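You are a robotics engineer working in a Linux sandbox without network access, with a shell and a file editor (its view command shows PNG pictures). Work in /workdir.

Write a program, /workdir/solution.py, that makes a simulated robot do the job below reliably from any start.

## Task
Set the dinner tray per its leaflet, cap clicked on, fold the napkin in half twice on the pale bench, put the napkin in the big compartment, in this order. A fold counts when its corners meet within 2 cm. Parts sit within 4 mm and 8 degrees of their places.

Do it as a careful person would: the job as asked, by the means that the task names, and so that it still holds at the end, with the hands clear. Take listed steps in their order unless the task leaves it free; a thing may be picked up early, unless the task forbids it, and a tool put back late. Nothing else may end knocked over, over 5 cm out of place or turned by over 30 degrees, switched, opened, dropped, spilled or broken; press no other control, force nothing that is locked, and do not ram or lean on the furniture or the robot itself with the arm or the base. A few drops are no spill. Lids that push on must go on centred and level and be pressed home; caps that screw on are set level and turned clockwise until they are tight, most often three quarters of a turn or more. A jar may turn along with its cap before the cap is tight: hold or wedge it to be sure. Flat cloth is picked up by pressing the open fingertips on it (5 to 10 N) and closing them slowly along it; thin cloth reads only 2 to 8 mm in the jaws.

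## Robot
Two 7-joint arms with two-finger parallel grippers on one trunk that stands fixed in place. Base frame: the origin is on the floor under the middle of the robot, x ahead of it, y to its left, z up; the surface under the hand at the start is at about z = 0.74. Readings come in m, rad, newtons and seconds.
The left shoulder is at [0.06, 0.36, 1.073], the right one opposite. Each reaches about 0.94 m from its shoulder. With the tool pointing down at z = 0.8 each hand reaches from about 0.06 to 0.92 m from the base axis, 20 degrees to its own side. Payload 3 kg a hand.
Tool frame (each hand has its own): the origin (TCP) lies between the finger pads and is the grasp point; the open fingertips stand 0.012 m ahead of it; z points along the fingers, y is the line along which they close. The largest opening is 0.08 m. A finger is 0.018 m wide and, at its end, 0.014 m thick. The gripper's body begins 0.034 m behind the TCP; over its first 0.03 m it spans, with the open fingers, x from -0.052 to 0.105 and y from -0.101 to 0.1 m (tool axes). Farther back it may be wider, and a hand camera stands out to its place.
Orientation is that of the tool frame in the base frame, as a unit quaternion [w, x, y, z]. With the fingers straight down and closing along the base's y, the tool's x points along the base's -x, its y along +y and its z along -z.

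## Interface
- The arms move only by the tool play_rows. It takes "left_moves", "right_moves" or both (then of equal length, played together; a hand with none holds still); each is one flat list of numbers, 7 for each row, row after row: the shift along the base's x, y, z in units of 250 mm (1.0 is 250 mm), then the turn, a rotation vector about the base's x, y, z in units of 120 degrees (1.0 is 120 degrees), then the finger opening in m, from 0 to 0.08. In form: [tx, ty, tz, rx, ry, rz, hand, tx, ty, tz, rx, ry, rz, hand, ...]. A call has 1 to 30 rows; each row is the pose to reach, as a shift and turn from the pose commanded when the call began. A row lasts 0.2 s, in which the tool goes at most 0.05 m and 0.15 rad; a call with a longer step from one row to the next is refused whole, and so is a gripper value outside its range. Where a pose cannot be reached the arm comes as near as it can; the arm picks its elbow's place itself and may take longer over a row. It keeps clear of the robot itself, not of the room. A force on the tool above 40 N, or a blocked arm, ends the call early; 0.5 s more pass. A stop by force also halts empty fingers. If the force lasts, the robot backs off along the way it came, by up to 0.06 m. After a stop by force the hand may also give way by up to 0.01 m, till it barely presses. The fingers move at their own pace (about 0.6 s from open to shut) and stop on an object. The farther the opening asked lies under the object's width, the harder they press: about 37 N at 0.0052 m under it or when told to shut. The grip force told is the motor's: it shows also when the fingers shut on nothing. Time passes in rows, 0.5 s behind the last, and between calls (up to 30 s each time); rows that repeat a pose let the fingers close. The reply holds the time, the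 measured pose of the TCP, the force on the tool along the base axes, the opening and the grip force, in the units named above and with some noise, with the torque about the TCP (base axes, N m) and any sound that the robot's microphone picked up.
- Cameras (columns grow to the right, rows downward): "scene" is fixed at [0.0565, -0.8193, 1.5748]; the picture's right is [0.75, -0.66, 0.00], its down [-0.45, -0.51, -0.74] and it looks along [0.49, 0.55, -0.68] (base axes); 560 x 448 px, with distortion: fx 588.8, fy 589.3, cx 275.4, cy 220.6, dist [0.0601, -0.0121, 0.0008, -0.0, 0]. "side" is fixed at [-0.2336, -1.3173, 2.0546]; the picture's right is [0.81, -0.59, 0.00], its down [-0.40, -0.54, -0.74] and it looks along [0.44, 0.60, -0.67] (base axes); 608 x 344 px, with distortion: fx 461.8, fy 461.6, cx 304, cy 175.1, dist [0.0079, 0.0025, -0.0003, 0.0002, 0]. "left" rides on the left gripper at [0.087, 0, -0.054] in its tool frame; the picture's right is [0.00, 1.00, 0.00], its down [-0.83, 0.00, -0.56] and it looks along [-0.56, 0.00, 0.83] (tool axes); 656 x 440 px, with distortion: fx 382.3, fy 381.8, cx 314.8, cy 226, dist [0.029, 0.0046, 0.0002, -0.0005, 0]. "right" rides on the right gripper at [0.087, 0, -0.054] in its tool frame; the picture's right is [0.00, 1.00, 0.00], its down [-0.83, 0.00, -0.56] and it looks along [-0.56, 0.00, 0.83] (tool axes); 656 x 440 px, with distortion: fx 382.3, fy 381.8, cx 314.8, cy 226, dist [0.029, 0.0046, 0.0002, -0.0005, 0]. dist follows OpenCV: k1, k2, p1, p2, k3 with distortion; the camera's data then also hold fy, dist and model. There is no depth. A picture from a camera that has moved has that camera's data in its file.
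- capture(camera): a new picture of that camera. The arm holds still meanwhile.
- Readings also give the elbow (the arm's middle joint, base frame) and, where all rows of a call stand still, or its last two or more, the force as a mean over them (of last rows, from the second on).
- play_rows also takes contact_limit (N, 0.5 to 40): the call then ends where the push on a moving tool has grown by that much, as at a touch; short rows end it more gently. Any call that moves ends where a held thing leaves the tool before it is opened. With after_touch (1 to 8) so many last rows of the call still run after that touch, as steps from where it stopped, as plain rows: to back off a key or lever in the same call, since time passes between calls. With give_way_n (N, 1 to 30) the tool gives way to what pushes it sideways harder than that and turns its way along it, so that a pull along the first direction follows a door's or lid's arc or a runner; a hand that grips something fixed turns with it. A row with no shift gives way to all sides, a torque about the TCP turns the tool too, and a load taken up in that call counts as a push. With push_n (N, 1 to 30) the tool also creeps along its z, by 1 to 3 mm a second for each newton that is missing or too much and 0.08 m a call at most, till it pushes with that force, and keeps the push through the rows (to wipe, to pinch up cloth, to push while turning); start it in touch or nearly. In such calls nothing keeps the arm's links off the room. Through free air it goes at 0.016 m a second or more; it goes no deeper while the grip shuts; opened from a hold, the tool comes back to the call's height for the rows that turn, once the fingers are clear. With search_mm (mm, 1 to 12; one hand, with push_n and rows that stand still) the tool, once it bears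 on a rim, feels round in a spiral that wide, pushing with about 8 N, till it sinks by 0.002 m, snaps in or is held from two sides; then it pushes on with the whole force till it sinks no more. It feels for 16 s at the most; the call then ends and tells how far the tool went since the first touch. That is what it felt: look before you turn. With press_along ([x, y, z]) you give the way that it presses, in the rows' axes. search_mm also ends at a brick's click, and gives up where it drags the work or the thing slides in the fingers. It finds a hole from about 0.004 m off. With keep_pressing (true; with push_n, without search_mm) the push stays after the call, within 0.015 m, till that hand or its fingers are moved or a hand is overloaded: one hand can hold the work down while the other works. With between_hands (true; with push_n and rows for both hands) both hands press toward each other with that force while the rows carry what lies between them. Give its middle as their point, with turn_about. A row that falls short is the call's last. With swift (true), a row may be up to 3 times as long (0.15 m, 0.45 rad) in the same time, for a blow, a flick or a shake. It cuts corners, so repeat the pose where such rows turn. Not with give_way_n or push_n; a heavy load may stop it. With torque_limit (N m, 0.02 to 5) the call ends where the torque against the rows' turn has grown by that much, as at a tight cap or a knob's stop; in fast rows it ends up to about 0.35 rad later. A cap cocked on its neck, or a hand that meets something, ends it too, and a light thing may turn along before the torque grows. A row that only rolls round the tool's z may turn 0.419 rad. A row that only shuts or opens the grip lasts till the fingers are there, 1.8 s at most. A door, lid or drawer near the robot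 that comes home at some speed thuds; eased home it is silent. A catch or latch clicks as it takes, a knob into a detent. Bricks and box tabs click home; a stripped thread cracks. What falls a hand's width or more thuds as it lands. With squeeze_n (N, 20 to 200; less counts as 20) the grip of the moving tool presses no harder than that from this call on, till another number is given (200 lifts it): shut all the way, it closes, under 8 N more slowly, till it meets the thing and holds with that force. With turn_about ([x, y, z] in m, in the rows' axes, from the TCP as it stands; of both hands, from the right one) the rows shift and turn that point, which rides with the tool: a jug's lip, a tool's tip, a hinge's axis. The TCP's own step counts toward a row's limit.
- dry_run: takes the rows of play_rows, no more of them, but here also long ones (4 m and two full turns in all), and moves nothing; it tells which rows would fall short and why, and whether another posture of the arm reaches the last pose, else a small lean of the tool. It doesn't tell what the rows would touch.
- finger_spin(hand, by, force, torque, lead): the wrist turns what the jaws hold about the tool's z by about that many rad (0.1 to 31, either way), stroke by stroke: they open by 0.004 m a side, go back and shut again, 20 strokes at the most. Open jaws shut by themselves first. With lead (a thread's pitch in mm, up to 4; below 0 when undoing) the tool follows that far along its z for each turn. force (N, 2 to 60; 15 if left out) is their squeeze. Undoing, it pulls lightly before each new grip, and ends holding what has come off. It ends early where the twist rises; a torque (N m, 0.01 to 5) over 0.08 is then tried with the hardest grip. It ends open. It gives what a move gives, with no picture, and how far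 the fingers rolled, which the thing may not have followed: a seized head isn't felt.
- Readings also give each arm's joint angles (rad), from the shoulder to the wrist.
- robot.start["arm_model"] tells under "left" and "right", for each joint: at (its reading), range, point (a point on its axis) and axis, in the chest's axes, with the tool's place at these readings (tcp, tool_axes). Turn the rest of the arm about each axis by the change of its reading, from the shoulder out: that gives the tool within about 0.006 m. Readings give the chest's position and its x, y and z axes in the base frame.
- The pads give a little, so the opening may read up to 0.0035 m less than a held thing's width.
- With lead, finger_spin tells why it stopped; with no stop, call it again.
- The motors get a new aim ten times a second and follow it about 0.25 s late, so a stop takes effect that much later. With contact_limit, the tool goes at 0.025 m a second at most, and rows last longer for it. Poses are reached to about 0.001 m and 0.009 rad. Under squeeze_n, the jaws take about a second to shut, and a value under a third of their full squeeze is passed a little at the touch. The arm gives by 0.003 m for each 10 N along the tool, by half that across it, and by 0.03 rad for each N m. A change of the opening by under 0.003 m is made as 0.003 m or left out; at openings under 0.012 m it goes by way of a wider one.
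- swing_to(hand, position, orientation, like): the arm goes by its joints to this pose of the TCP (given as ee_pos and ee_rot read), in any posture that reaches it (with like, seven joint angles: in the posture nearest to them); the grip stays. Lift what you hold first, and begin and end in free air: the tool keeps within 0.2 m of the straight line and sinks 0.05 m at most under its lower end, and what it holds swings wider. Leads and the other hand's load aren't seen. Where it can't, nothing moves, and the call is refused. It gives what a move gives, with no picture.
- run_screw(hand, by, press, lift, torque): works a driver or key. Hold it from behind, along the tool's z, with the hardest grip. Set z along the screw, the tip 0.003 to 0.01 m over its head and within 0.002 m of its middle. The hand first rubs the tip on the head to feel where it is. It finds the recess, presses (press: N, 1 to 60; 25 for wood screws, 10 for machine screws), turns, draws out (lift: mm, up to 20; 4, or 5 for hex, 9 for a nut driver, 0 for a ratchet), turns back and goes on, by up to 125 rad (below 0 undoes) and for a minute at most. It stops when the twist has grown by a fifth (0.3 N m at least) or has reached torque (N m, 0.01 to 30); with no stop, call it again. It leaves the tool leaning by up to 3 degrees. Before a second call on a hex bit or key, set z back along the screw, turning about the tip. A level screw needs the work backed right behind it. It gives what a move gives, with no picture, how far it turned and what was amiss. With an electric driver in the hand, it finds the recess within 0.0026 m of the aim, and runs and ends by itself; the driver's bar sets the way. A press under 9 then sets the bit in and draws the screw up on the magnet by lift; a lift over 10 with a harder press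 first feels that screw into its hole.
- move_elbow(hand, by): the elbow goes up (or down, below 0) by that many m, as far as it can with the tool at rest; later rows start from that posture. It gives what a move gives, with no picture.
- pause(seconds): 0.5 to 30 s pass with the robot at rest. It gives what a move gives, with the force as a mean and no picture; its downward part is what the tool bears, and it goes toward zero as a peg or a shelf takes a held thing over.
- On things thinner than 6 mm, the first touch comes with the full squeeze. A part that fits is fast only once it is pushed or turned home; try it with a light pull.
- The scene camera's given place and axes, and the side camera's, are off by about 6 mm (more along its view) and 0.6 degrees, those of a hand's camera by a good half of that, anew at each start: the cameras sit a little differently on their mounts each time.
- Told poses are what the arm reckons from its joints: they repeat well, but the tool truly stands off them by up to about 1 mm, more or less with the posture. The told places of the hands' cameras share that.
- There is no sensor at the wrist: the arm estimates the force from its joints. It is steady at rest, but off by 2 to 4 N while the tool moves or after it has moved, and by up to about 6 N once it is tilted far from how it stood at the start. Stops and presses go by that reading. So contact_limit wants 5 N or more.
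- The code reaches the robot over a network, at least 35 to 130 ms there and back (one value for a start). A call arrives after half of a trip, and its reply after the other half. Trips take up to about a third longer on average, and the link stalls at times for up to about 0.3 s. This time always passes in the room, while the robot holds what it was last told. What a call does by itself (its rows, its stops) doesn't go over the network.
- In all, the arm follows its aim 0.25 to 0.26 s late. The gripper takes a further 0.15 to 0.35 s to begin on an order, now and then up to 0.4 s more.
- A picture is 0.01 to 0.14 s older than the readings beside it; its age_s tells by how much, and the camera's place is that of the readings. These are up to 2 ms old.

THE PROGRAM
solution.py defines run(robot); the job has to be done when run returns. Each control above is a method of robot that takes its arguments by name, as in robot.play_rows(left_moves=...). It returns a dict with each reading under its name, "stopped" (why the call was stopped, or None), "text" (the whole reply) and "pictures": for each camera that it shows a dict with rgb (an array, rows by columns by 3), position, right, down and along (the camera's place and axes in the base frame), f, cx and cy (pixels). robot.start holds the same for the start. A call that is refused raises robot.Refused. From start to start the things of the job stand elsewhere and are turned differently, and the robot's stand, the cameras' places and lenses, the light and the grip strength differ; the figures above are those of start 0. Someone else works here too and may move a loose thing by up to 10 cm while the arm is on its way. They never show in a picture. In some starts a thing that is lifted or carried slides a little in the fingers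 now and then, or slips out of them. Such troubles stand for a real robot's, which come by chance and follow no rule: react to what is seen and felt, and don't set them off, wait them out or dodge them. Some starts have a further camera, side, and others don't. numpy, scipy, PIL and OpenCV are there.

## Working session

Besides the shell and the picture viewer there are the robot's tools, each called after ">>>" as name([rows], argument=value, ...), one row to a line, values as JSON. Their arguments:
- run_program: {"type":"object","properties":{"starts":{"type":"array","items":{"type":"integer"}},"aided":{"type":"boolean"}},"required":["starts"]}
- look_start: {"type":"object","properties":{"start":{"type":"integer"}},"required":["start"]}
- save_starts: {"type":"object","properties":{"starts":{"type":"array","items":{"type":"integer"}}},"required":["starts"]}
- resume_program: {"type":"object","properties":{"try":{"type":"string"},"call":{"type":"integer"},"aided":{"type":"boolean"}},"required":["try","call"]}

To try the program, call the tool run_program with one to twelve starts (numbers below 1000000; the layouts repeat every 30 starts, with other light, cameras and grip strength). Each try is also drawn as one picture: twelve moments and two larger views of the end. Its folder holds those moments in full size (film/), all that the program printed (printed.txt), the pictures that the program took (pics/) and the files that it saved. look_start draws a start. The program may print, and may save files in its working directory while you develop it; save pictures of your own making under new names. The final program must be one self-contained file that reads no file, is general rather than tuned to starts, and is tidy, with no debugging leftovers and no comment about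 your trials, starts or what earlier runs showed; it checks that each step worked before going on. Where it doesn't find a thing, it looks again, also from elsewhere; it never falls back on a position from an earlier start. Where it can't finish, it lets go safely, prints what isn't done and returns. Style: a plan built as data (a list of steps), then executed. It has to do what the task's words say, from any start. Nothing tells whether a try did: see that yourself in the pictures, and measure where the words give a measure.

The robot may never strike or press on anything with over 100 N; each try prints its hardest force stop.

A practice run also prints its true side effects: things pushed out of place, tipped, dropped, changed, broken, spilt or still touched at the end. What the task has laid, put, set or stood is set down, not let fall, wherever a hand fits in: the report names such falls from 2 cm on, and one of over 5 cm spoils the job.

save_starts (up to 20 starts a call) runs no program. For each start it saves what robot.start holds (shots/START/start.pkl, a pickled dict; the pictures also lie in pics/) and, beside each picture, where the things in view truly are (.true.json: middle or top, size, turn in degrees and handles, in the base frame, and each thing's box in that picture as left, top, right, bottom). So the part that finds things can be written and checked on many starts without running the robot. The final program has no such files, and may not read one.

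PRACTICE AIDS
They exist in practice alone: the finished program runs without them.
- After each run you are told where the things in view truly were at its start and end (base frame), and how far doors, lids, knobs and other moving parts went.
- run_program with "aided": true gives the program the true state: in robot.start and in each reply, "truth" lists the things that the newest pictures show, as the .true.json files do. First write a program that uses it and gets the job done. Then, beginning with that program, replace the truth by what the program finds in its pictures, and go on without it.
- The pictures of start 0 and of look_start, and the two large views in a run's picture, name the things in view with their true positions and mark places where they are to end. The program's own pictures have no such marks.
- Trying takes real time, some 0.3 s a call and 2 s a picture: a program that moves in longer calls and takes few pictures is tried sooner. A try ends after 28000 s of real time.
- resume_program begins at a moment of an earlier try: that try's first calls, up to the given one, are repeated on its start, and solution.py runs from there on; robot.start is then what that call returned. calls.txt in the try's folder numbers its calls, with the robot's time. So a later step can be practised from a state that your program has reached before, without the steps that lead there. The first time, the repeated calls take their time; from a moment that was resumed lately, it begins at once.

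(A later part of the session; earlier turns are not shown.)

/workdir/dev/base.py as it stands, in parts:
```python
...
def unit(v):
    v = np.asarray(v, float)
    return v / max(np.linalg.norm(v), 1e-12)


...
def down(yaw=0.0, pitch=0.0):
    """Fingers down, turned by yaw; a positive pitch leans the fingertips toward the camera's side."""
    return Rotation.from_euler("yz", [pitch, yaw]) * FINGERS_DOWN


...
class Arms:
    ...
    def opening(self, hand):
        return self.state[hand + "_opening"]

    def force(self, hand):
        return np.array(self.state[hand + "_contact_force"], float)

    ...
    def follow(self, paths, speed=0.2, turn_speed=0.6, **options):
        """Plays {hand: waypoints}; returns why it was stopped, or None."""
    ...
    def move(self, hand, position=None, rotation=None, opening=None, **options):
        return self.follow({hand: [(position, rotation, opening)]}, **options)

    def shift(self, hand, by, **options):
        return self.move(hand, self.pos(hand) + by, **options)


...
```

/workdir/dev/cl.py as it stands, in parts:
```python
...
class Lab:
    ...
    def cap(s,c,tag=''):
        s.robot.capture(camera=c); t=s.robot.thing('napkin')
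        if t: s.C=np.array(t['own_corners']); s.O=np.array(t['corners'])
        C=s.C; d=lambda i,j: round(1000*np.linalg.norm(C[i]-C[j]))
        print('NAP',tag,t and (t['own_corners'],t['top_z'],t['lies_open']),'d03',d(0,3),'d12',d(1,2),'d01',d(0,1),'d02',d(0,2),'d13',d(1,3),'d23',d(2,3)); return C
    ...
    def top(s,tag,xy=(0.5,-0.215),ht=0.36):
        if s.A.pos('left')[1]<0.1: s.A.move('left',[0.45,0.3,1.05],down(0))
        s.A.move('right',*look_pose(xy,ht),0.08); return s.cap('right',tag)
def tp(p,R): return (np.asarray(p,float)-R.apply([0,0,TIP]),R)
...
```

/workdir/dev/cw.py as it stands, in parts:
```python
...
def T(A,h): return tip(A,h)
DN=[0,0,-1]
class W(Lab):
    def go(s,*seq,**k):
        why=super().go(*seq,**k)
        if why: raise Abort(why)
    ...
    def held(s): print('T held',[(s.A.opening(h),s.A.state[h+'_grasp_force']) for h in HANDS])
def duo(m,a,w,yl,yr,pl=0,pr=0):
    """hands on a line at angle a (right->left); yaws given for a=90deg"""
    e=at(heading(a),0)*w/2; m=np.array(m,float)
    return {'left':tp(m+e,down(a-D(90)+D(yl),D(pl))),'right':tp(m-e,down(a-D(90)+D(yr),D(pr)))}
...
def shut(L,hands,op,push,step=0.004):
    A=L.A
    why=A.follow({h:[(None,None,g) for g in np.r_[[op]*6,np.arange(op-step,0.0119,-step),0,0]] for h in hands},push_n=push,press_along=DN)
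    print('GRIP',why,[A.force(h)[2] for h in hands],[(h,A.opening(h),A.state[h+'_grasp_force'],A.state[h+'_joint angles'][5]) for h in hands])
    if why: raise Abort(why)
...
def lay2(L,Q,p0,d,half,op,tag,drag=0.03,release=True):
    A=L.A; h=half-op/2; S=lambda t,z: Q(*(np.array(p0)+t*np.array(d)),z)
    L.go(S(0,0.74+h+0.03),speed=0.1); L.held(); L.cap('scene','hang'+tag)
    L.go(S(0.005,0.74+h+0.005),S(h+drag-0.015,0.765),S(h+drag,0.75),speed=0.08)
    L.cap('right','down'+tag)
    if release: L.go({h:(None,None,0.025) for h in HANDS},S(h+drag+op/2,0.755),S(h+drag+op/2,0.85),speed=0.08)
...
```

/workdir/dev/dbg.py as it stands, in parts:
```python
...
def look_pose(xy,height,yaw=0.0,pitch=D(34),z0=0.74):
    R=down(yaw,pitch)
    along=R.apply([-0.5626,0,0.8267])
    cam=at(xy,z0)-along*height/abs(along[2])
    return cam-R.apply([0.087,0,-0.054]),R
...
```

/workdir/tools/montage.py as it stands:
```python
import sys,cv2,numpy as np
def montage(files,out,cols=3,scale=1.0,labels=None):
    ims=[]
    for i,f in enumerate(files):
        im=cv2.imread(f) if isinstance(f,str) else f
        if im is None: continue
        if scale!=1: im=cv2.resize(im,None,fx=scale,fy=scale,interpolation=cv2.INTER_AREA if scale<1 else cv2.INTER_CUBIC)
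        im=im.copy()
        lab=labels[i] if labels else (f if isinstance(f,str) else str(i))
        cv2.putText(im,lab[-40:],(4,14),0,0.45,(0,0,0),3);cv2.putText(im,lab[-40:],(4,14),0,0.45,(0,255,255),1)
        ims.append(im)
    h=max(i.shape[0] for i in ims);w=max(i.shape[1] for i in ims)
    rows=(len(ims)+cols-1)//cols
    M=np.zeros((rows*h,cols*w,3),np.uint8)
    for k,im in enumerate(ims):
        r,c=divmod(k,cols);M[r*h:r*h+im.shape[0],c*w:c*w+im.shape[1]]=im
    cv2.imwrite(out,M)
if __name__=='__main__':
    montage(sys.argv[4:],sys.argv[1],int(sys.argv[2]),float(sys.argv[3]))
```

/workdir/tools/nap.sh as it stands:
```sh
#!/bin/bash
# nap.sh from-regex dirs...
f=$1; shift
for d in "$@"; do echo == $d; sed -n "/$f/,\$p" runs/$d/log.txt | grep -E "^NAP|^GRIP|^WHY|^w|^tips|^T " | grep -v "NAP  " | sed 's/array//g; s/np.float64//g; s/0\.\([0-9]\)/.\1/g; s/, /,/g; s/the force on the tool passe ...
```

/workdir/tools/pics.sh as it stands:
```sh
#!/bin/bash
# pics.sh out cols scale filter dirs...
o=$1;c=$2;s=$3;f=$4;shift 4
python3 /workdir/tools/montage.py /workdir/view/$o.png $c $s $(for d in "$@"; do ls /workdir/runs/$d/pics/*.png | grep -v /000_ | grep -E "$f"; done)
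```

```bash
cd /workdir; tools/nap.sh . 037_start4 038_start4 039_start4 040_start4 041_start4 | grep -v -E "hover|down2|^w2"
```

```text
== 037_start4
T {'stagger': .015}
GRIP None [11.8] ['right',.0018,43.5,.628]
NAP half [[.439,-.051,.742],[.44,-.062,.752],[.431,-.374,.741],[.433,-.368,.741]],.778,.47 d03 317 d12 312 d01 15 d02 323 d13 306 d23 6
GRIP None [11.7] ['left',.0046,5.2,.569]
NAP pinched2 [[.407,-.085,.743],[.41,-.098,.752],[.404,-.344,.741],[.421,-.353,.741]],.778,.41 d03 268 d12 246 d01 16 d02 259 d13 255 d23 19
T held [.0028,42.9,.0018,43.0]
NAP hang2 [[.443,-.147,.75],[.447,-.151,.773],[.427,-.144,.769],[.433,-.161,.753]],.926,.1 d03 17 d12 22 d01 24 d02 25 d13 26 d23 24
NAP released [[.48,-.15,.741],[.495,-.145,.741],[.467,-.132,.742],[.463,-.154,.754]],.778,.27 d03 22 d12 31 d01 16 d02 22 d13 36 d23 25
== 038_start4
T {'op': .08,'push': 20}
GRIP stopped in row 20 left hand: the held thing left the tool; the commanded pose is now the measured one [1.1,.0219,.0,.5,.0244,.1]
NAP pinched2 [[.409,-.082,.742],[.41,-.09,.753],[.409,-.354,.741],[.415,-.35,.741]],.774,.43 d03 268 d12 264 d01 14 d02 272 d13 260 d23 7
T held [.0025,43.2,.0,32.1]
NAP hang2 [[.463,-.121,.751],[.458,-.137,.766],[.44,-.135,.757],[.43,-.146,.747]],.916,.1 d03 42 d12 20 d01 22 d02 28 d13 35 d23 18
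NAP released [[.511,-.095,.741],[.49,-.129,.741],[.478,-.104,.741],[.474,-.118,.743]],.772,.25 d03 44 d12 28 d01 40 d02 34 d13 20 d23 15
== 039_start4
T {'sl': .009,'leanl': -20,'push': 15}
GRIP None [15.3,.0037,7.2,14.0,.0023,42.8]
NAP pinched2 [[.411,-.084,.743],[.414,-.094,.752],[.405,-.345,.741],[.431,-.361,.741]],.772,.44 d03 278 d12 251 d01 14 d02 261 d13 268 d23 31
T held [.0032,4.8,.0021,43.5]
NAP hang2 [[.458,-.142,.753],[.452,-.151,.768],[.439,-.141,.765],[.441,-.172,.746]],.922,.09 d03 35 d12 17 d01 18 d02 22 d13 32 d23 36
NAP released [[.456,-.143,.741],[.476,-.146,.741],[.467,-.13,.741],[.45,-.163,.741]],.772,.29 d03 21 d12 18 d01 20 d02 17 d13 31 d23 37
== 040_start4
T {'op': .05,'stagger': .02}
GRIP None [11.2] ['right',.0014,43.0,.639]
NAP half [[.434,-.052,.743],[.437,-.063,.754],[.426,-.377,.741],[.428,-.371,.741]],.78,.48 d03 319 d12 314 d01 16 d02 325 d13 308 d23 6
GRIP None [12.7] ['left',.0051,7.8,.564]
NAP pinched2 [[.413,-.074,.743],[.416,-.09,.753],[.409,-.356,.741],[.417,-.357,.741]],.782,.44 d03 283 d12 266 d01 19 d02 282 d13 267 d23 8
T held [.0025,43.4,.0014,42.6]
NAP hang2 [[.464,-.151,.753],[.466,-.15,.78],[.427,-.151,.763],[.447,-.159,.762]],.926,.09 d03 21 d12 43 d01 27 d02 38 d13 28 d23 22
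NAP released [[.491,-.145,.741],[.491,-.141,.74],[.468,-.132,.754],[.478,-.143,.751]],.779,.28 d03 17 d12 28 d01 4 d02 29 d13 17 d23 15
== 041_start4
T {'lead': 4,'push': 15}
GRIP None [15.9,.0025,42.9,14.3,.0021,42.8]
NAP pinched2 [[.414,-.079,.742],[.414,-.093,.753],[.407,-.346,.741],[.423,-.35,.741]],.773,.43 d03 271 d12 253 d01 18 d02 267 d13 257 d23 16
T held [.0025,42.6,.0018,43.5]
NAP hang2 [[.461,-.147,.751],[.46,-.146,.771],[.434,-.134,.768],[.444,-.153,.754]],.923,.07 d03 18 d12 29 d01 20 d02 34 d13 24 d23 26
NAP released [[.478,-.148,.741],[.487,-.143,.741],[.467,-.138,.746],[.458,-.154,.755]],.762,.28 d03 25 d12 21 d01 10 d02 16 d13 34 d23 20
```

```bash
cd /workdir
cat >> dev/cw.py <<'EOF'
def tilted(yaw,n,tilt,lean=0):
    return Rotation.from_rotvec(np.cross(UP,at(n,0))*D(tilt))*down(yaw,D(lean))
def scoop(L,spots,op=0.04,bite=0.028,push=10,anchor=1.0,step=0.004):
    """spots: hand -> (edge point, outward n, R)"""
    A=L.A
    P={h:np.array(e)+(op/2-bite)*np.array(n) for h,(e,n,R) in spots.items()}
    A.follow({h:[tp(at(P[h],0.79),R)+(op,),tp(at(P[h],0.765),R)] for h,(e,n,R) in spots.items()})
    A.follow({h:[tp(at(P[h],0.7465),R)] for h,(e,n,R) in spots.items()},speed=0.06)
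    gs=np.r_[[op]*6,np.arange(op-step,0.0119,-step),0.006,0,0,0]
    why=A.follow({h:[(A.pos(h)-anchor*at(n,0)*(op-max(g,0.003))/2,None,g) for g in gs] for h,(e,n,R) in spots.items()},push_n=push,press_along=DN)
    print('GRIP',why and why[:60],[(h,A.force(h)[2],A.opening(h),A.state[h+'_grasp_force'],T(A,h).round(4)) for h in spots])
def rel(L,C,h,idx): print('T rel',[((C[i]-T(L.A,h))*1000).round().astype(int).tolist() for i in idx],L.A.opening(h))
EOF
cat > solution.py <<'EOF'
import sys; sys.path.insert(0,'/workdir/dev')
from cw import *
def run(robot):
    L=W(robot); A=L.A; h='left'
    C=L.cap('right'); A.move('right',[0.55,-0.5,1.05]); A.move(h,[0.5,0.0,0.95],down(D(-90)))
    for idx,sg,tilt,anchor in [((2,3),1,2,1),((0,1),-1,4,1),((2,3),1,0,1),((0,1),-1,2,0),((2,3),1,6,1),((0,1),-1,2,1)]:
        n=np.array([sg,0.0]); e=np.array([sg*max(sg*C[idx,0]),min(C[idx,1])-0.012])
        print('T ---',idx,tilt,anchor,C[idx,:2].tolist())
        A.move(h,at(e,0.85),speed=0.2)
        scoop(L,{h:(e,n,tilted(D(-90),n,tilt))},anchor=anchor)
        C=L.cap(h); rel(L,C,h,idx)
        A.shift(h,[0,0,0.04],speed=0.06); C=L.cap(h); rel(L,C,h,idx)
        A.move(h,*tp(at(e-0.008*n,0.748),A.rot(h)),speed=0.06)
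        A.follow({h:[(None,None,0.03),(A.pos(h)+[0,0,0.05],)]},speed=0.06); C=L.cap(h)
        print('T after',C[idx,:].tolist())
EOF
```

```text
(no output)
```

>>> resume_program(try="025_start4", call=75, aided=true)

```text
start 4: the program ran to its end; ended at 248 s after 63 calls; force stops 0; side effects: none; picture: runs/042_start4/film.png
truly, at the start (base frame, m): tea cup middle [0.45, 0.169, 0.78], turned -92.0 degrees; dipping dish middle [0.447, 0.087, 0.757], turned -92.0 degrees; vinegar flask middle [0.444, 0.012, 0.779], turned -92.0 degrees; tea cup lid middle [0.526, 0.127, 0.758], turned -92.0 degrees; walnut chopstick middle [0.358, 0.093, 0.759], turned -92.0 degrees; walnut chopstick middle [0.392, 0.091, 0.759], turned -92.0 degrees; flask cap middle [0.523, 0.037, 0.754], turned -92.0 degrees; napkin middle [0.672, 0.264, 0.757], its own corners [[0.613, 0.327, 0.741], [0.594, 0.187, 0.741], [0.751, 0.198, 0.741], [0.734, 0.344, 0.741]], 25% lying open; pale bench top [0.696, -0.25, 0.74], turned -90.0 degrees; big compartment top [0.576, -0.525, 0.745], turned -90.0 degrees; grey prep tray middle [0.45, 0.089, 0.748], turned -92.0 degrees; dinner tray leaflet middle [0.847, -0.306, 0.873], turned -97.0 degrees; dinner tray middle [0.521, -0.525, 0.748], turned -90.0 degrees; bamboo peg middle [0.509, 0.525, 0.791], turned -90.0 degrees; bamboo peg middle [0.465, 0.525, 0.791], turned -90.0 degrees; bamboo peg middle [0.553, 0.525, 0.791], turned -90.0 degrees
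truly, at the end (base frame, m): tea cup middle [0.428, -0.45, 0.781], turned -92.0 degrees; dipping dish middle [0.428, -0.525, 0.758], turned -52.0 degrees; vinegar flask middle [0.429, -0.6, 0.78], turned -47.0 degrees; tea cup lid middle [0.428, -0.45, 0.825], turned -122.0 degrees; walnut chopstick middle [0.358, 0.093, 0.759], turned -92.0 degrees; walnut chopstick middle [0.392, 0.091, 0.759], turned -92.0 degrees; flask cap middle [0.523, 0.037, 0.754], turned -92.0 degrees; napkin middle [0.477, -0.173, 0.743], its own corners [[0.319, -0.099, 0.745], [0.323, -0.106, 0.741], [0.632, -0.106, 0.741], [0.618, -0.091, 0.741]], 50% lying open; pale bench top [0.696, -0.25, 0.74], turned -90.0 degrees; big compartment top [0.576, -0.525, 0.745], turned -90.0 degrees; grey prep tray middle [0.45, 0.089, 0.748], turned -92.0 degrees; dinner tray middle [0.521, -0.525, 0.748], turned -90.0 degrees; dinner tray leaflet middle [0.847, -0.306, 0.873], turned -97.0 degrees
```

```bash
cd /workdir; tools/nap.sh . 042_start4; cat > tools/crop.py <<'EOF'
import sys,glob,cv2,numpy as np,re
sys.path.insert(0,'/workdir/tools'); from montage import montage
# crop.py cols scale regex runs...
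cols,scale,rx=int(sys.argv[1]),float(sys.argv[2]),sys.argv[3]
fs=[f for r in sys.argv[4:] for f in sorted(glob.glob(f'/workdir/runs/{r}/pics/*.png')) if re.search(rx,f) and '/000_' not in f]
ims=[]
for f in fs:
    im=cv2.imread(f)[150:440,140:490].astype(float); ims.append(np.clip(im*230/np.percentile(im,99),0,255).astype(np.uint8))
montage(ims,'/workdir/view/out.png',cols,scale,[f.split('/')[-3][:3]+' '+f.split('/')[-1][:-4] for f in fs])
EOF
python3 tools/crop.py 6 0.65 left 042_start4
```

```text
== 042_start4
T --- 2,3 2 1 [[.638,-.118],[.633,-.112]]
GRIP None ['left',9.5,.0023,5.2,[ .614 ,-.1314, .742 ]]
T rel [[4,4,-2],[0,9,10]] .0023
T rel [[22,13,-33],[1,9,11]] .0021
T after [[.638,-.114,.741],[.641,-.112,.749]]
T --- 0,1 4 1 [[.326,-.106],[.328,-.116]]
GRIP None ['left',12.0,.003,43.3,[ .3532,-.13  , .7439]]
T rel [[1,23,-3],[-5,14,-4]] .003
T rel [[0,21,-4],[-19,11,-36]] .0016
T after [[.324,-.108,.744],[.327,-.116,.741]]
T --- 2,3 0 1 [[.635,-.113],[.63,-.107]]
GRIP None ['left',9.8,.0044,7.9,[ .6102,-.1258, .7423]]
T rel [[8,7,-1],[5,11,0]] .0044
T rel [[0,7,4],[11,18,7]] .0021
T after [[.648,-.113,.742],[.645,-.108,.741]]
T --- 0,1 2 0 [[.343,-.101],[.342,-.109]]
GRIP stopped in row 13 left hand: the held thing left the tool; ['left',1.4,.0099,.0,[ .3504,-.1226, .7422]]
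T rel [[-10,30,13],[-11,10,-2]] .0099
T rel [[0,27,14],[-13,13,-41]] .0016
T after [[.332,-.094,.746],[.336,-.11,.741]]
T --- 2,3 6 1 [[.643,-.108],[.639,-.103]]
GRIP None ['left',1.1,.0023,6.3,[ .6186,-.1213, .7419]]
T rel [[2,6,-2],[11,15,3]] .0023
T rel [[8,4,-3],[11,17,5]] .0023
T after [[.644,-.109,.741],[.645,-.1,.741]]
T --- 0,1 2 1 [[.331,-.095],[.336,-.11]]
GRIP None ['left',8.1,.0016,43.1,[ .3579,-.1227, .742 ]]
T rel [[2,24,4],[-9,10,-2]] .0016
T rel [[-2,21,-9],[-21,9,-36]] .0016
T after [[.319,-.099,.745],[.323,-.106,.741]]
```

View /workdir/view/out.png

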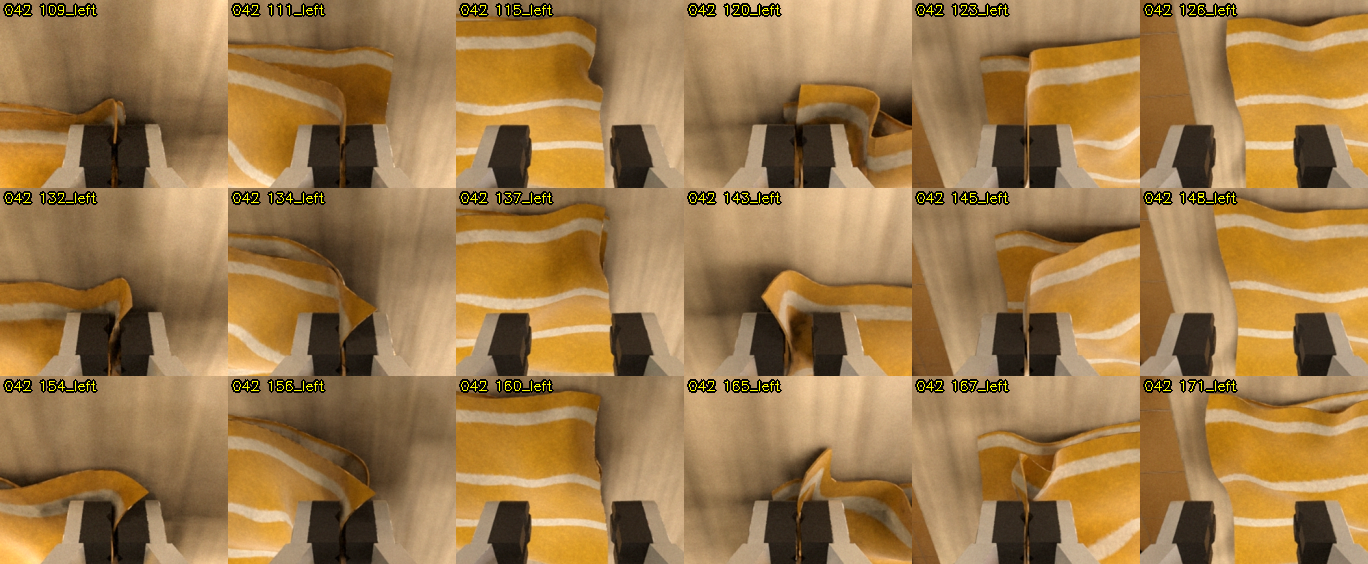

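```bash
cd /workdir; cat >> dev/cw.py <<'EOF'
def wipe(L,dirs,bite,gap=0.016,z=0.7465):
    """open a little and push the ridge over outward"""
    A=L.A
    A.follow({h:[(None,None,gap),(None,None,gap+0.008)] for h in dirs})
    A.follow({h:[tp(at(T(A,h)[:2]+np.array(n)*bite*0.5,z+0.004),A.rot(h)),tp(at(T(A,h)[:2]+np.array(n)*(bite+0.01),z+0.006),A.rot(h)),tp(at(T(A,h)[:2]+np.array(n)*(bite+0.01),z+0.06),A.rot(h))] for h,n in dirs.items()},speed=0.05)
EOF
cat > solution.py <<'EOF'
import sys; sys.path.insert(0,'/workdir/dev')
from cw import *
def run(robot):
    L=W(robot); A=L.A; h='left'
    C=L.cap('right'); A.move('right',[0.55,-0.5,1.05]); A.move(h,[0.5,0.0,0.95],down(D(-90)))
    for idx,sg,tilt,b in [((2,3),1,0,0.05),((0,1),-1,0,0.04),((2,3),1,0.7,0.04),((0,1),-1,0.7,0.05),((2,3),1,-0.5,0.05),((0,1),-1,0,0.033)]:
        n=np.array([sg,0.0]); e=np.array([sg*max(sg*C[idx,0]),min(C[idx,1])-0.012])
        print('T ---',idx,tilt,b,C[idx,:2].tolist())
        A.move(h,at(e,0.85),speed=0.2)
        scoop(L,{h:(e,n,tilted(D(-90),n,tilt))},op=b+0.012,bite=b,push=12)
        C=L.cap(h); rel(L,C,h,idx); p=T(A,h)
        A.shift(h,[0,0,0.04],speed=0.06); C=L.cap(h); rel(L,C,h,idx)
        A.move(h,*tp(at(p,0.7465),A.rot(h)),speed=0.06)
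        wipe(L,{h:n},b); C=L.cap(h)
        print('T after',C[idx,:].tolist())
EOF
```

```text
(no output)
```

>>> resume_program(try="025_start4", call=75, aided=true)

```text
start 4: the program ran to its end; ended at 271 s after 69 calls; force stops 0; side effects: none; picture: runs/043_start4/film.png
truly, at the start (base frame, m): tea cup middle [0.45, 0.169, 0.78], turned -92.0 degrees; dipping dish middle [0.447, 0.087, 0.757], turned -92.0 degrees; vinegar flask middle [0.444, 0.012, 0.779], turned -92.0 degrees; tea cup lid middle [0.526, 0.127, 0.758], turned -92.0 degrees; walnut chopstick middle [0.358, 0.093, 0.759], turned -92.0 degrees; walnut chopstick middle [0.392, 0.091, 0.759], turned -92.0 degrees; flask cap middle [0.523, 0.037, 0.754], turned -92.0 degrees; napkin middle [0.672, 0.264, 0.757], its own corners [[0.613, 0.327, 0.741], [0.594, 0.187, 0.741], [0.751, 0.198, 0.741], [0.734, 0.344, 0.741]], 25% lying open; pale bench top [0.696, -0.25, 0.74], turned -90.0 degrees; big compartment top [0.576, -0.525, 0.745], turned -90.0 degrees; grey prep tray middle [0.45, 0.089, 0.748], turned -92.0 degrees; dinner tray leaflet middle [0.847, -0.306, 0.873], turned -97.0 degrees; dinner tray middle [0.521, -0.525, 0.748], turned -90.0 degrees; bamboo peg middle [0.509, 0.525, 0.791], turned -90.0 degrees; bamboo peg middle [0.465, 0.525, 0.791], turned -90.0 degrees; bamboo peg middle [0.553, 0.525, 0.791], turned -90.0 degrees
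truly, at the end (base frame, m): tea cup middle [0.428, -0.45, 0.781], turned -92.0 degrees; dipping dish middle [0.428, -0.525, 0.758], turned -52.0 degrees; vinegar flask middle [0.429, -0.6, 0.78], turned -47.0 degrees; tea cup lid middle [0.428, -0.45, 0.825], turned -122.0 degrees; walnut chopstick middle [0.358, 0.093, 0.759], turned -92.0 degrees; walnut chopstick middle [0.392, 0.091, 0.759], turned -92.0 degrees; flask cap middle [0.523, 0.037, 0.754], turned -92.0 degrees; napkin middle [0.475, -0.179, 0.743], its own corners [[0.316, -0.11, 0.746], [0.317, -0.118, 0.741], [0.595, -0.103, 0.741], [0.595, -0.098, 0.741]], 49% lying open; pale bench top [0.696, -0.25, 0.74], turned -90.0 degrees; big compartment top [0.576, -0.525, 0.745], turned -90.0 degrees; grey prep tray middle [0.45, 0.089, 0.748], turned -92.0 degrees; dinner tray middle [0.521, -0.525, 0.748], turned -90.0 degrees; dinner tray leaflet middle [0.847, -0.306, 0.873], turned -97.0 degrees
```

```bash
cd /workdir; tools/nap.sh . 043_start4; python3 tools/crop.py 6 0.65 left 043_start4
```

```text
== 043_start4
T --- 2,3 0 .05 [[.638,-.118],[.633,-.112]]
GRIP None ['left',1.7,.0071,7.8,[ .5923,-.1306, .7421]]
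T rel [[4,11,-1],[3,17,2]] .0071
T rel [[1,11,-4],[1,17,1]] .0032
T after [[.605,-.117,.741],[.631,-.112,.741]]
T --- 0,1 0 .04 [[.321,-.107],[.327,-.116]]
GRIP None ['left',1.6,.0041,7.2,[ .3588,-.1292, .7422]]
T rel [[-1,20,-1],[-26,12,-1]] .0041
T rel [[0,19,-2],[-31,10,-35]] .0018
T after [[.349,-.108,.742],[.326,-.117,.741]]
T --- 2,3 .7 .04 [[.603,-.117],[.626,-.11]]
GRIP None ['left',1.8,.0032,43.1,[ .5908,-.13  , .7421]]
T rel [[1,12,0],[1,18,2]] .0032
T rel [[1,12,1],[1,19,3]] .0032
T after [[.608,-.116,.741],[.638,-.111,.741]]
T --- 0,1 .7 .05 [[.35,-.106],[.326,-.116]]
GRIP None ['left',12.2,.0069,5.4,[ .374 ,-.1301, .7419]]
T rel [[-4,24,12],[-3,11,-1]] .0069
T rel [[-1,25,16],[-1,10,-2]] .0023
T after [[.32,-.109,.741],[.332,-.12,.741]]
T --- 2,3 -.5 .05 [[.612,-.106],[.613,-.1]]
GRIP None ['left',11.0,.0025,43.1,[ .5674,-.1193, .7425]]
T rel [[1,10,-1],[1,14,9]] .0025
T rel [[1,10,1],[1,14,10]] .0025
T after [[.595,-.104,.741],[.596,-.099,.741]]
T --- 0,1 0 .033 [[.322,-.106],[.333,-.116]]
GRIP None ['left',12.0,.0035,42.5,[ .3531,-.1293, .7422]]
T rel [[-5,16,14],[-1,13,-2]] .0035
T rel [[-5,16,15],[0,14,-2]] .0032
T after [[.316,-.11,.746],[.317,-.118,.741]]
```

View /workdir/view/out.png

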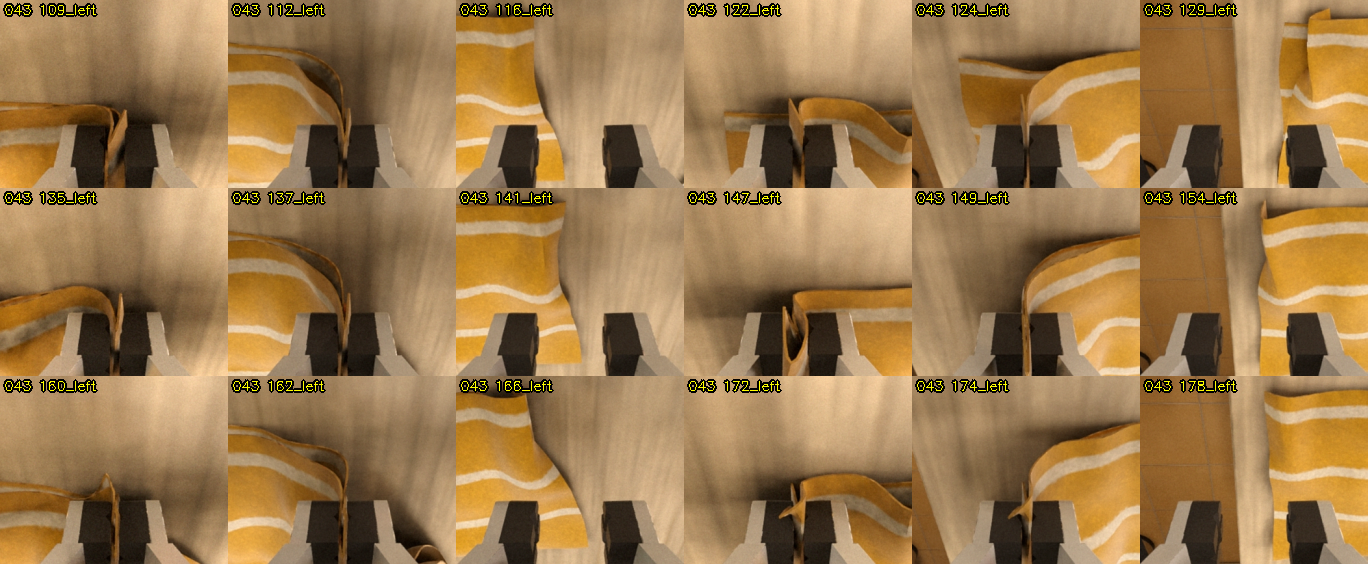

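```bash
cd /workdir
cat >> dev/cw.py <<'EOF'
def unscoop(L,dirs,op,z=0.7455,stroke=0.0,step=0.008):
    A=L.A; t={h:T(A,h)[:2] for h in dirs}; R={h:A.rot(h) for h in dirs}
    gs=np.r_[np.arange(0.014,op,step),op,op]
    S=lambda h,s,zz: tp(at(t[h]+np.array(dirs[h])*s,zz),R[h])
    A.follow({h:[S(h,g/2,z)+(g,) for g in gs]+([S(h,op/2+stroke,z+0.002)] if stroke else [])+[S(h,op/2+stroke,z+0.05)] for h in dirs},speed=0.06)
EOF
cat > solution.py <<'EOF'
import sys; sys.path.insert(0,'/workdir/dev')
from cw import *
def run(robot):
    L=W(robot); A=L.A; h='left'
    C=L.cap('right'); A.move('right',[0.55,-0.5,1.05]); A.move(h,[0.5,0.0,0.95],down(D(-90)))
    for idx,sg,tilt,b,z,st in [((2,3),1,1,0.045,0.7455,0),((0,1),-1,1,0.045,0.7455,0),((2,3),1,1,0.04,0.752,0),((0,1),-1,1,0.04,0.752,0),((2,3),1,1.5,0.045,0.7455,0.045),((0,1),-1,1.5,0.045,0.7455,0.045),((2,3),1,1,0.035,0.76,0),((0,1),-1,1,0.035,0.76,0)]:
        n=np.array([sg,0.0]); e=np.array([sg*max(sg*C[idx,0]),min(C[idx,1])-0.012])
        print('T ---',idx,tilt,b,z,st,C[idx,:2].tolist())
        A.move(h,at(e,0.85),speed=0.2)
        scoop(L,{h:(e,n,tilted(D(-90),n,tilt))},op=b+0.012,bite=b,push=12); p=T(A,h)
        A.shift(h,[0,0,0.04],speed=0.06); C=L.cap(h); rel(L,C,h,idx)
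        A.move(h,*tp(at(p,z),A.rot(h)),speed=0.06)
        unscoop(L,{h:n},b+0.02,z,st); C=L.cap(h)
        print('T after',C[idx,:].tolist())
EOF
```

```text
(no output)
```

>>> resume_program(try="025_start4", call=75, aided=true)

```text
start 4: the program ran to its end; ended at 287 s after 75 calls; force stops 0; side effects: none; picture: runs/044_start4/film.png
truly, at the start (base frame, m): tea cup middle [0.45, 0.169, 0.78], turned -92.0 degrees; dipping dish middle [0.447, 0.087, 0.757], turned -92.0 degrees; vinegar flask middle [0.444, 0.012, 0.779], turned -92.0 degrees; tea cup lid middle [0.526, 0.127, 0.758], turned -92.0 degrees; walnut chopstick middle [0.358, 0.093, 0.759], turned -92.0 degrees; walnut chopstick middle [0.392, 0.091, 0.759], turned -92.0 degrees; flask cap middle [0.523, 0.037, 0.754], turned -92.0 degrees; napkin middle [0.672, 0.264, 0.757], its own corners [[0.613, 0.327, 0.741], [0.594, 0.187, 0.741], [0.751, 0.198, 0.741], [0.734, 0.344, 0.741]], 25% lying open; pale bench top [0.696, -0.25, 0.74], turned -90.0 degrees; big compartment top [0.576, -0.525, 0.745], turned -90.0 degrees; grey prep tray middle [0.45, 0.089, 0.748], turned -92.0 degrees; dinner tray leaflet middle [0.847, -0.306, 0.873], turned -97.0 degrees; dinner tray middle [0.521, -0.525, 0.748], turned -90.0 degrees; bamboo peg middle [0.509, 0.525, 0.791], turned -90.0 degrees; bamboo peg middle [0.465, 0.525, 0.791], turned -90.0 degrees; bamboo peg middle [0.553, 0.525, 0.791], turned -90.0 degrees
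truly, at the end (base frame, m): tea cup middle [0.428, -0.45, 0.781], turned -92.0 degrees; dipping dish middle [0.428, -0.525, 0.758], turned -52.0 degrees; vinegar flask middle [0.429, -0.6, 0.78], turned -47.0 degrees; tea cup lid middle [0.428, -0.45, 0.825], turned -122.0 degrees; walnut chopstick middle [0.358, 0.093, 0.759], turned -92.0 degrees; walnut chopstick middle [0.392, 0.091, 0.759], turned -92.0 degrees; flask cap middle [0.523, 0.037, 0.754], turned -92.0 degrees; napkin middle [0.447, -0.165, 0.744], its own corners [[0.332, -0.1, 0.741], [0.333, -0.1, 0.741], [0.592, -0.09, 0.741], [0.589, -0.079, 0.741]], 48% lying open; pale bench top [0.696, -0.25, 0.74], turned -90.0 degrees; big compartment top [0.576, -0.525, 0.745], turned -90.0 degrees; grey prep tray middle [0.45, 0.089, 0.748], turned -92.0 degrees; dinner tray middle [0.521, -0.525, 0.748], turned -90.0 degrees; dinner tray leaflet middle [0.847, -0.306, 0.873], turned -97.0 degrees
```

```bash
cd /workdir; tools/nap.sh . 044_start4; python3 tools/crop.py 6 0.6 left 044_start4
```

```text
== 044_start4
T --- 2,3 1 .045 .7455 0 [[.638,-.118],[.633,-.112]]
GRIP None ['left',1.9,.0032,43.5,[ .5973,-.1302, .7421]]
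T rel [[0,11,-1],[1,16,2]] .0032
T after [[.622,-.12,.741],[.622,-.112,.744]]
T --- 0,1 1 .045 .7455 0 [[.322,-.106],[.327,-.115]]
GRIP None ['left',12.2,.0035,12.8,[ .3645,-.1292, .742 ]]
T rel [[-1,22,1],[0,11,0]] .0035
T after [[.333,-.103,.744],[.335,-.113,.741]]
T --- 2,3 1 .04 .752 0 [[.62,-.116],[.619,-.108]]
GRIP None ['left',11.5,.0032,43.2,[ .5847,-.1293, .7422]]
T rel [[1,6,7],[1,18,9]] .0032
T after [[.618,-.116,.741],[.619,-.107,.741]]
T --- 0,1 1 .04 .752 0 [[.333,-.099],[.334,-.112]]
GRIP None ['left',12.0,.0051,7.3,[ .3712,-.1255, .7421]]
T rel [[-2,27,12],[0,15,-1]] .0025
T after [[.336,-.096,.747],[.337,-.108,.741]]
T --- 2,3 1.5 .045 .7455 .045 [[.617,-.115],[.618,-.106]]
GRIP None ['left',1.8,.0062,17.1,[ .5773,-.1274, .7419]]
T rel [[0,12,5],[1,22,10]] .0035
T after [[.604,-.115,.741],[.632,-.108,.741]]
T --- 0,1 1.5 .045 .7455 .045 [[.336,-.095],[.336,-.108]]
GRIP None ['left',11.8,.0028,42.9,[ .3792,-.122 , .7421]]
T rel [[-3,26,10],[0,16,0]] .0028
T after [[.319,-.094,.741],[.32,-.103,.741]]
T --- 2,3 1 .035 .76 0 [[.586,-.09],[.585,-.081]]
GRIP None ['left',11.4,.0035,42.9,[ .556,-.103, .742]]
T rel [[1,9,-1],[1,18,1]] .0035
T after [[.593,-.092,.741],[.59,-.08,.741]]
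T --- 0,1 1 .035 .76 0 [[.319,-.095],[.32,-.101]]
GRIP None ['left',13.3,.0062,8.9,[ .3522,-.1152, .742 ]]
T rel [[0,4,0],[0,10,7]] .0053
T after [[.332,-.1,.741],[.333,-.1,.741]]
```

View /workdir/view/out.png

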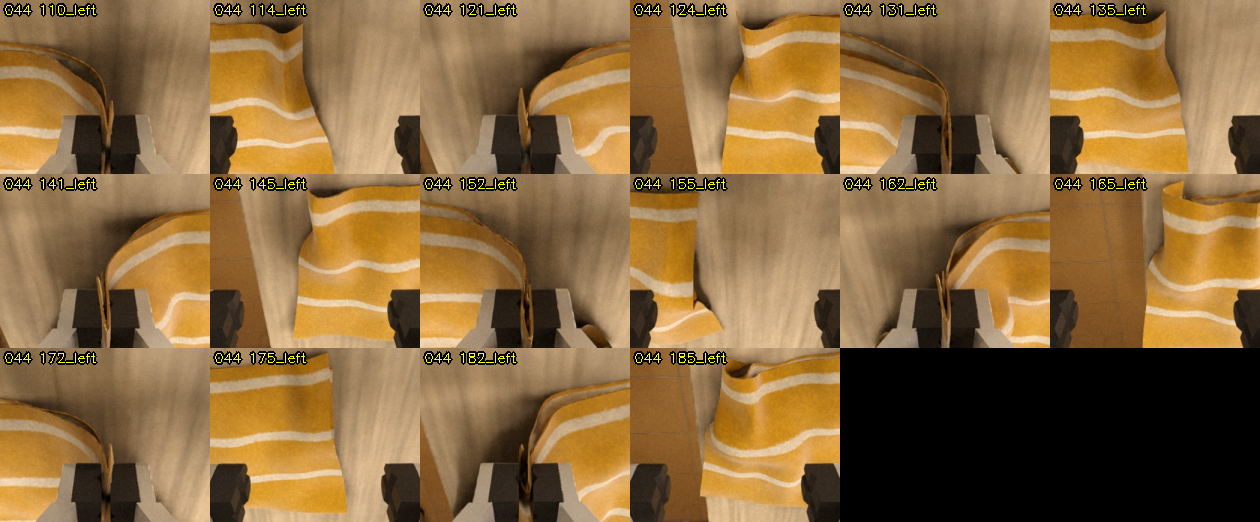

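```bash
cd /workdir
cat >> dev/cw.py <<'EOF'
def foldD1(L,C,op=0.045,side=0.014,push=14,xm=0.46,y0=-0.265):
    A=L.A
    far=np.argsort(-C[:,0])[:2]; near=[3-i for i in far]
    pf=C[far,:2].mean(0); pn=C[near,:2].mean(0); e=unit(pf-pn); a=math.atan2(-e[1],-e[0])%(2*math.pi)
    pf=pf-side*e; pn=pn+(side+0.004)*e; m=(pf+pn)/2; w=np.linalg.norm(pf-pn); print('w1',w,pn,pf)
    Q=lambda x,y,z,a=D(180),w=w: duo([x,y,z],a,w,-90,-90)
    L.go({'left':tp([0.42,0.05,0.92],down(0))+(op,),'right':tp([0.58,-0.3,0.92],down(0))+(op,)},Q(*m,0.82,a),Q(*m,0.765,a))
    L.go(Q(*m,0.746,a),speed=0.06); shut(L,HANDS,op,push,0.008)
    w2=min(w+0.006,0.292)
    L.go(Q(*m,0.80,a),Q(m[0],m[1]-0.02,0.915,a,w2),speed=0.1)
    lay2(L,lambda x,y,z:Q(x,y,z,w=w2),(xm,y0),(0,1),0.16,op,'1')
    return L.top('fold1',(0.48,-0.18),0.36)
def foldD2(L,C,bite=0.042,side=0.012,x0=0.60,ll=-15,lr=0,y=-0.19,ahead=0.030):
    A=L.A; O=L.O; op=bite+0.012
    far=np.argsort(-C[:,0])[:2]; free=[i for i in range(4) if i not in far]
    n=unit(C[far,:2].mean(0)-C[free,:2].mean(0)); u=np.array([-n[1],n[0]]); a=math.atan2(u[1],u[0])
    er=n*max(C[far,:2]@n)+u*(max(C[far,:2]@u)+side)
    k=O[np.argmax(O[:,0]+O[:,1]),:2]; el=n*(k@n)+u*(k@u-side-0.002)
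    sp={'left':(el,n,tilted(a-D(180),n,1,ll)),'right':(er,n,tilted(a,n,1,lr))}; print('w2',el,er)
    m=(el+er)/2-0.02*n
    L.go({h:v+(op,) for h,v in duo(at(m,0.90),a,0.3,-90,90,ll,lr).items()},duo(at(m,0.82),a,0.15,-90,90,ll,lr))
    scoop(L,sp,op,bite,12); C=L.cap('right','scooped'); rel(L,C,'right',far)
    d=T(A,'left')-T(A,'right'); a=math.atan2(d[1],d[0]); w=np.linalg.norm(d[:2]); m=(T(A,'left')+T(A,'right'))/2
    Q=lambda x,y,z,a=D(90),pl=-14,pr=-14: duo([x,y,z],a,w,-90,90,pl,pr)
    L.go(Q(*m[:2],0.77,a,ll,lr),Q(0.52,y,0.88),Q(0.51,y,1.05),Q(x0,y,1.05),speed=0.12)
    L.held(); C=L.cap('scene','hang2')
    L.go(Q(x0,y,1.025),Q(x0-0.19,y,0.855),speed=0.1)
    L.go(Q(x0-0.17,y,0.87),Q(x0-0.11,y,0.815),speed=0.1)
    L.cap('left'); C=L.cap('right','before2'); rel(L,C,'right',far)
    off=C[far,1].mean()-T(A,'right')[1]
    t=C[free,:2].mean(0)+[-ahead,-off+w/2]
    L.go(Q(t[0]-0.02,t[1],0.765),Q(*t,0.751),speed=0.08)
    L.cap('right','down2'); print('tips',T(A,'left'),T(A,'right'))
    unscoop(L,{h:(1,0) for h in HANDS},bite+0.02,0.751)
    L.cap('right','open2')
    L.go({'left':tp([0.45,0.15,1.0],down(D(-90)))})
    A.move('right',*look_pose((0.52,-0.2),0.28,D(45)),0.08)
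    return L.cap('right','fold2')
def transfer(L,C,bite=0.05,tilt=2.2,path=((0.59,-0.34),(0.575,-0.50),(0.58,-0.54),(0.635,-0.585))):
    A=L.A; h='right'; n=unit([1,-1]); u=np.array([n[1],-n[0]]); op=bite+0.012
    e=n*max(C[:,:2]@n)+u*np.mean(C[:,:2]@u)
    A.move(h,at(e,0.84),down(D(45)),op)
    scoop(L,{h:(e,n,tilted(D(45),n,tilt))},op,bite,12); C=L.cap(h,'scooped4'); rel(L,C,h,range(4))
    A.follow({h:[tp(at(T(A,h),0.768),down(D(45)))]},speed=0.05); C=L.cap(h,'up4'); rel(L,C,h,range(4))
    yaws=[25,0,10,45]
    for p,yw in zip(path,yaws):
        A.follow({h:[tp(at(p,0.768),down(D(yw)))]},speed=0.08); L.cap('scene','drag')
    A.follow({h:[tp(at(path[-1],0.7555),down(D(45)))]},speed=0.05)
    unscoop(L,{h:n},bite+0.015,0.7555)
    A.move(h,*look_pose((0.576,-0.525),0.3,D(90)),0.08)
    return L.cap(h,'end')
EOF
cat > solution.py <<'EOF'
import sys; sys.path.insert(0,'/workdir/dev')
from cw import *
def run(robot):
    L=W(robot)
    try:
        C=L.cap('right','s')
        C=foldD1(L,C); print('T fold1 at call',L.robot.n)
        C=foldD2(L,C); print('T fold2 at call',L.robot.n)
        C=transfer(L,C)
    except Abort as e: print('WHY abort',e)
EOF
```

```text
(no output)
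```

>>> resume_program(try="023_start4", call=59, aided=true)

```text
start 4: the program ran to its end; ended at 213 s after 50 calls; force stops 0; side effects: none; picture: runs/045_start4/film.png
truly, at the start (base frame, m): tea cup middle [0.45, 0.169, 0.78], turned -92.0 degrees; dipping dish middle [0.447, 0.087, 0.757], turned -92.0 degrees; vinegar flask middle [0.444, 0.012, 0.779], turned -92.0 degrees; tea cup lid middle [0.526, 0.127, 0.758], turned -92.0 degrees; walnut chopstick middle [0.358, 0.093, 0.759], turned -92.0 degrees; walnut chopstick middle [0.392, 0.091, 0.759], turned -92.0 degrees; flask cap middle [0.523, 0.037, 0.754], turned -92.0 degrees; napkin middle [0.672, 0.264, 0.757], its own corners [[0.613, 0.327, 0.741], [0.594, 0.187, 0.741], [0.751, 0.198, 0.741], [0.734, 0.344, 0.741]], 25% lying open; pale bench top [0.696, -0.25, 0.74], turned -90.0 degrees; big compartment top [0.576, -0.525, 0.745], turned -90.0 degrees; grey prep tray middle [0.45, 0.089, 0.748], turned -92.0 degrees; dinner tray leaflet middle [0.847, -0.306, 0.873], turned -97.0 degrees; dinner tray middle [0.521, -0.525, 0.748], turned -90.0 degrees; bamboo peg middle [0.509, 0.525, 0.791], turned -90.0 degrees; bamboo peg middle [0.465, 0.525, 0.791], turned -90.0 degrees; bamboo peg middle [0.553, 0.525, 0.791], turned -90.0 degrees
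truly, at the end (base frame, m): tea cup middle [0.442, -0.458, 0.781], turned -92.0 degrees; dipping dish middle [0.442, -0.533, 0.758], turned -52.0 degrees; vinegar flask middle [0.441, -0.608, 0.78], turned -48.0 degrees; tea cup lid middle [0.442, -0.457, 0.825], turned -122.0 degrees; walnut chopstick middle [0.358, 0.093, 0.759], turned -92.0 degrees; walnut chopstick middle [0.392, 0.091, 0.759], turned -92.0 degrees; flask cap middle [0.523, 0.037, 0.754], turned -92.0 degrees; napkin middle [0.609, -0.531, 0.751], its own corners [[0.689, -0.616, 0.752], [0.673, -0.611, 0.753], [0.636, -0.611, 0.755], [0.618, -0.573, 0.747]], 28% lying open; pale bench top [0.696, -0.25, 0.74], turned -90.0 degrees; big compartment top [0.591, -0.534, 0.745], turned -90.0 degrees; dinner tray middle [0.536, -0.534, 0.748], turned -90.0 degrees; grey prep tray middle [0.45, 0.089, 0.748], turned -92.0 degrees; dinner tray leaflet middle [0.847, -0.306, 0.873], turned -97.0 degrees; bamboo peg middle [0.465, 0.525, 0.791], turned -90.0 degrees; bamboo peg middle [0.509, 0.525, 0.791], turned -90.0 degrees
```

```bash
cd /workdir; tools/nap.sh . 045_start4; grep SHORT runs/045_start4/log.txt | cut -c1-400; tools/pics.sh out 5 0.42 . 045_start4
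```

```text
== 045_start4
NAP s [[.296,-.076,.74],[.337,-.382,.744],[.622,-.376,.741],[.613,-.057,.741]],.766,.95 d03 318 d12 285 d01 309 d02 443 d13 426 d23 319
w1 .26925943968612825 [ .3345 -.2283] [ .6035 -.2171]
GRIP None [14.6,13.7] ['left',.0021,43.1,.583,'right',.0023,7.5,.489]
T held [.0021,43.2,.0023,6.2]
NAP hang1 [[.3,-.275,.763],[.311,-.276,.766],[.617,-.271,.764],[.617,-.261,.763]],.923,.11 d03 317 d12 306 d01 11 d02 317 d13 306 d23 10
NAP down1 [[.295,-.233,.745],[.306,-.236,.752],[.621,-.24,.742],[.617,-.239,.741]],.765,.5 d03 322 d12 315 d01 13 d02 326 d13 311 d23 4
NAP fold1 [[.296,-.234,.744],[.306,-.237,.752],[.621,-.24,.742],[.617,-.239,.741]],.757,.51 d03 321 d12 315 d01 13 d02 325 d13 311 d23 4
T fold1 at call 13
w2 [ .6248 -.098 ] [ .6212 -.2271]
GRIP None ['left',11.9,.0051,11.2,[ .5875,-.0985, .7438],'right',11.7,.0025,17.4,[ .5834,-.2257, .742 ]]
NAP scooped [[.305,-.24,.745],[.321,-.245,.754],[.584,-.236,.741],[.596,-.232,.74]],.764,.44 d03 291 d12 263 d01 19 d02 279 d13 276 d23 13
T rel [[1,-10,-1],[13,-6,-2]] .0025
T held [.0046,9.0,.0023,16.8]
NAP hang2 [[.608,-.289,.757],[.598,-.296,.781],[.597,-.263,1.04],[.605,-.236,1.023]],1.067,.08 d03 271 d12 261 d01 27 d02 284 d13 249 d23 33
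NAP before2 [[.605,-.289,.741],[.605,-.294,.741],[.49,-.263,.811],[.497,-.236,.793]],.837,.28 d03 131 d12 138 d01 5 d02 137 d13 133 d23 33
T rel [[0,-10,-4],[7,17,-22]] .0023
NAP down2 [[.635,-.297,.741],[.639,-.303,.741],[.576,-.305,.746],[.569,-.276,.742]],.779,.25 d03 69 d12 63 d01 7 d02 60 d13 75 d23 30
tips [ .5745 -.168   .751 ] [ .5751 -.2956  .7504]
NAP open2 [[.639,-.296,.741],[.644,-.301,.741],[.604,-.302,.748],[.577,-.273,.742]],.777,.25 d03 66 d12 41 d01 7 d02 36 d13 73 d23 40
NAP fold2 [[.639,-.296,.741],[.644,-.301,.741],[.604,-.302,.748],[.577,-.273,.742]],.777,.25 d03 66 d12 41 d01 7 d02 36 d13 73 d23 40
T fold2 at call 31
GRIP None ['right',12.0,.0023,43.1,[ .6017,-.2783, .7431]]
NAP scooped4 [[.637,-.286,.76],[.613,-.268,.753],[.596,-.284,.754],[.582,-.27,.741]],.771,.25 d03 60 d12 23 d01 31 d02 41 d13 33 d23 24
T rel [[35,-8,17],[11,10,10],[-6,-6,11],[-20,8,-2]] .0023
NAP up4 [[.636,-.28,.782],[.611,-.267,.772],[.594,-.283,.773],[.581,-.268,.746]],.783,.25 d03 67 d12 23 d01 30 d02 43 d13 40 d23 34
T rel [[37,-3,20],[12,10,10],[-5,-6,11],[-18,9,-16]] .0023
NAP drag [[.624,-.354,.792],[.604,-.335,.779],[.582,-.344,.78],[.578,-.324,.75]],.792,.25 d03 69 d12 24 d01 30 d02 45 d13 40 d23 36
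NAP drag [[.601,-.522,.801],[.59,-.501,.778],[.566,-.5,.779],[.571,-.474,.752]],.801,.26 d03 75 d12 24 d01 33 d02 47 d13 42 d23 38
NAP drag [[.61,-.557,.801],[.596,-.538,.778],[.572,-.542,.778],[.573,-.514,.752]],.801,.26 d03 75 d12 24 d01 33 d02 47 d13 42 d23 38
NAP drag [[.669,-.583,.799],[.646,-.575,.778],[.629,-.591,.779],[.614,-.568,.752]],.799,.25 d03 74 d12 23 d01 32 d02 45 d13 42 d23 39
NAP end [[.689,-.616,.752],[.673,-.611,.753],[.636,-.611,.755],[.618,-.573,.747]],.772,.28 d03 83 d12 37 d01 17 d02 53 d13 67 d23 43
```

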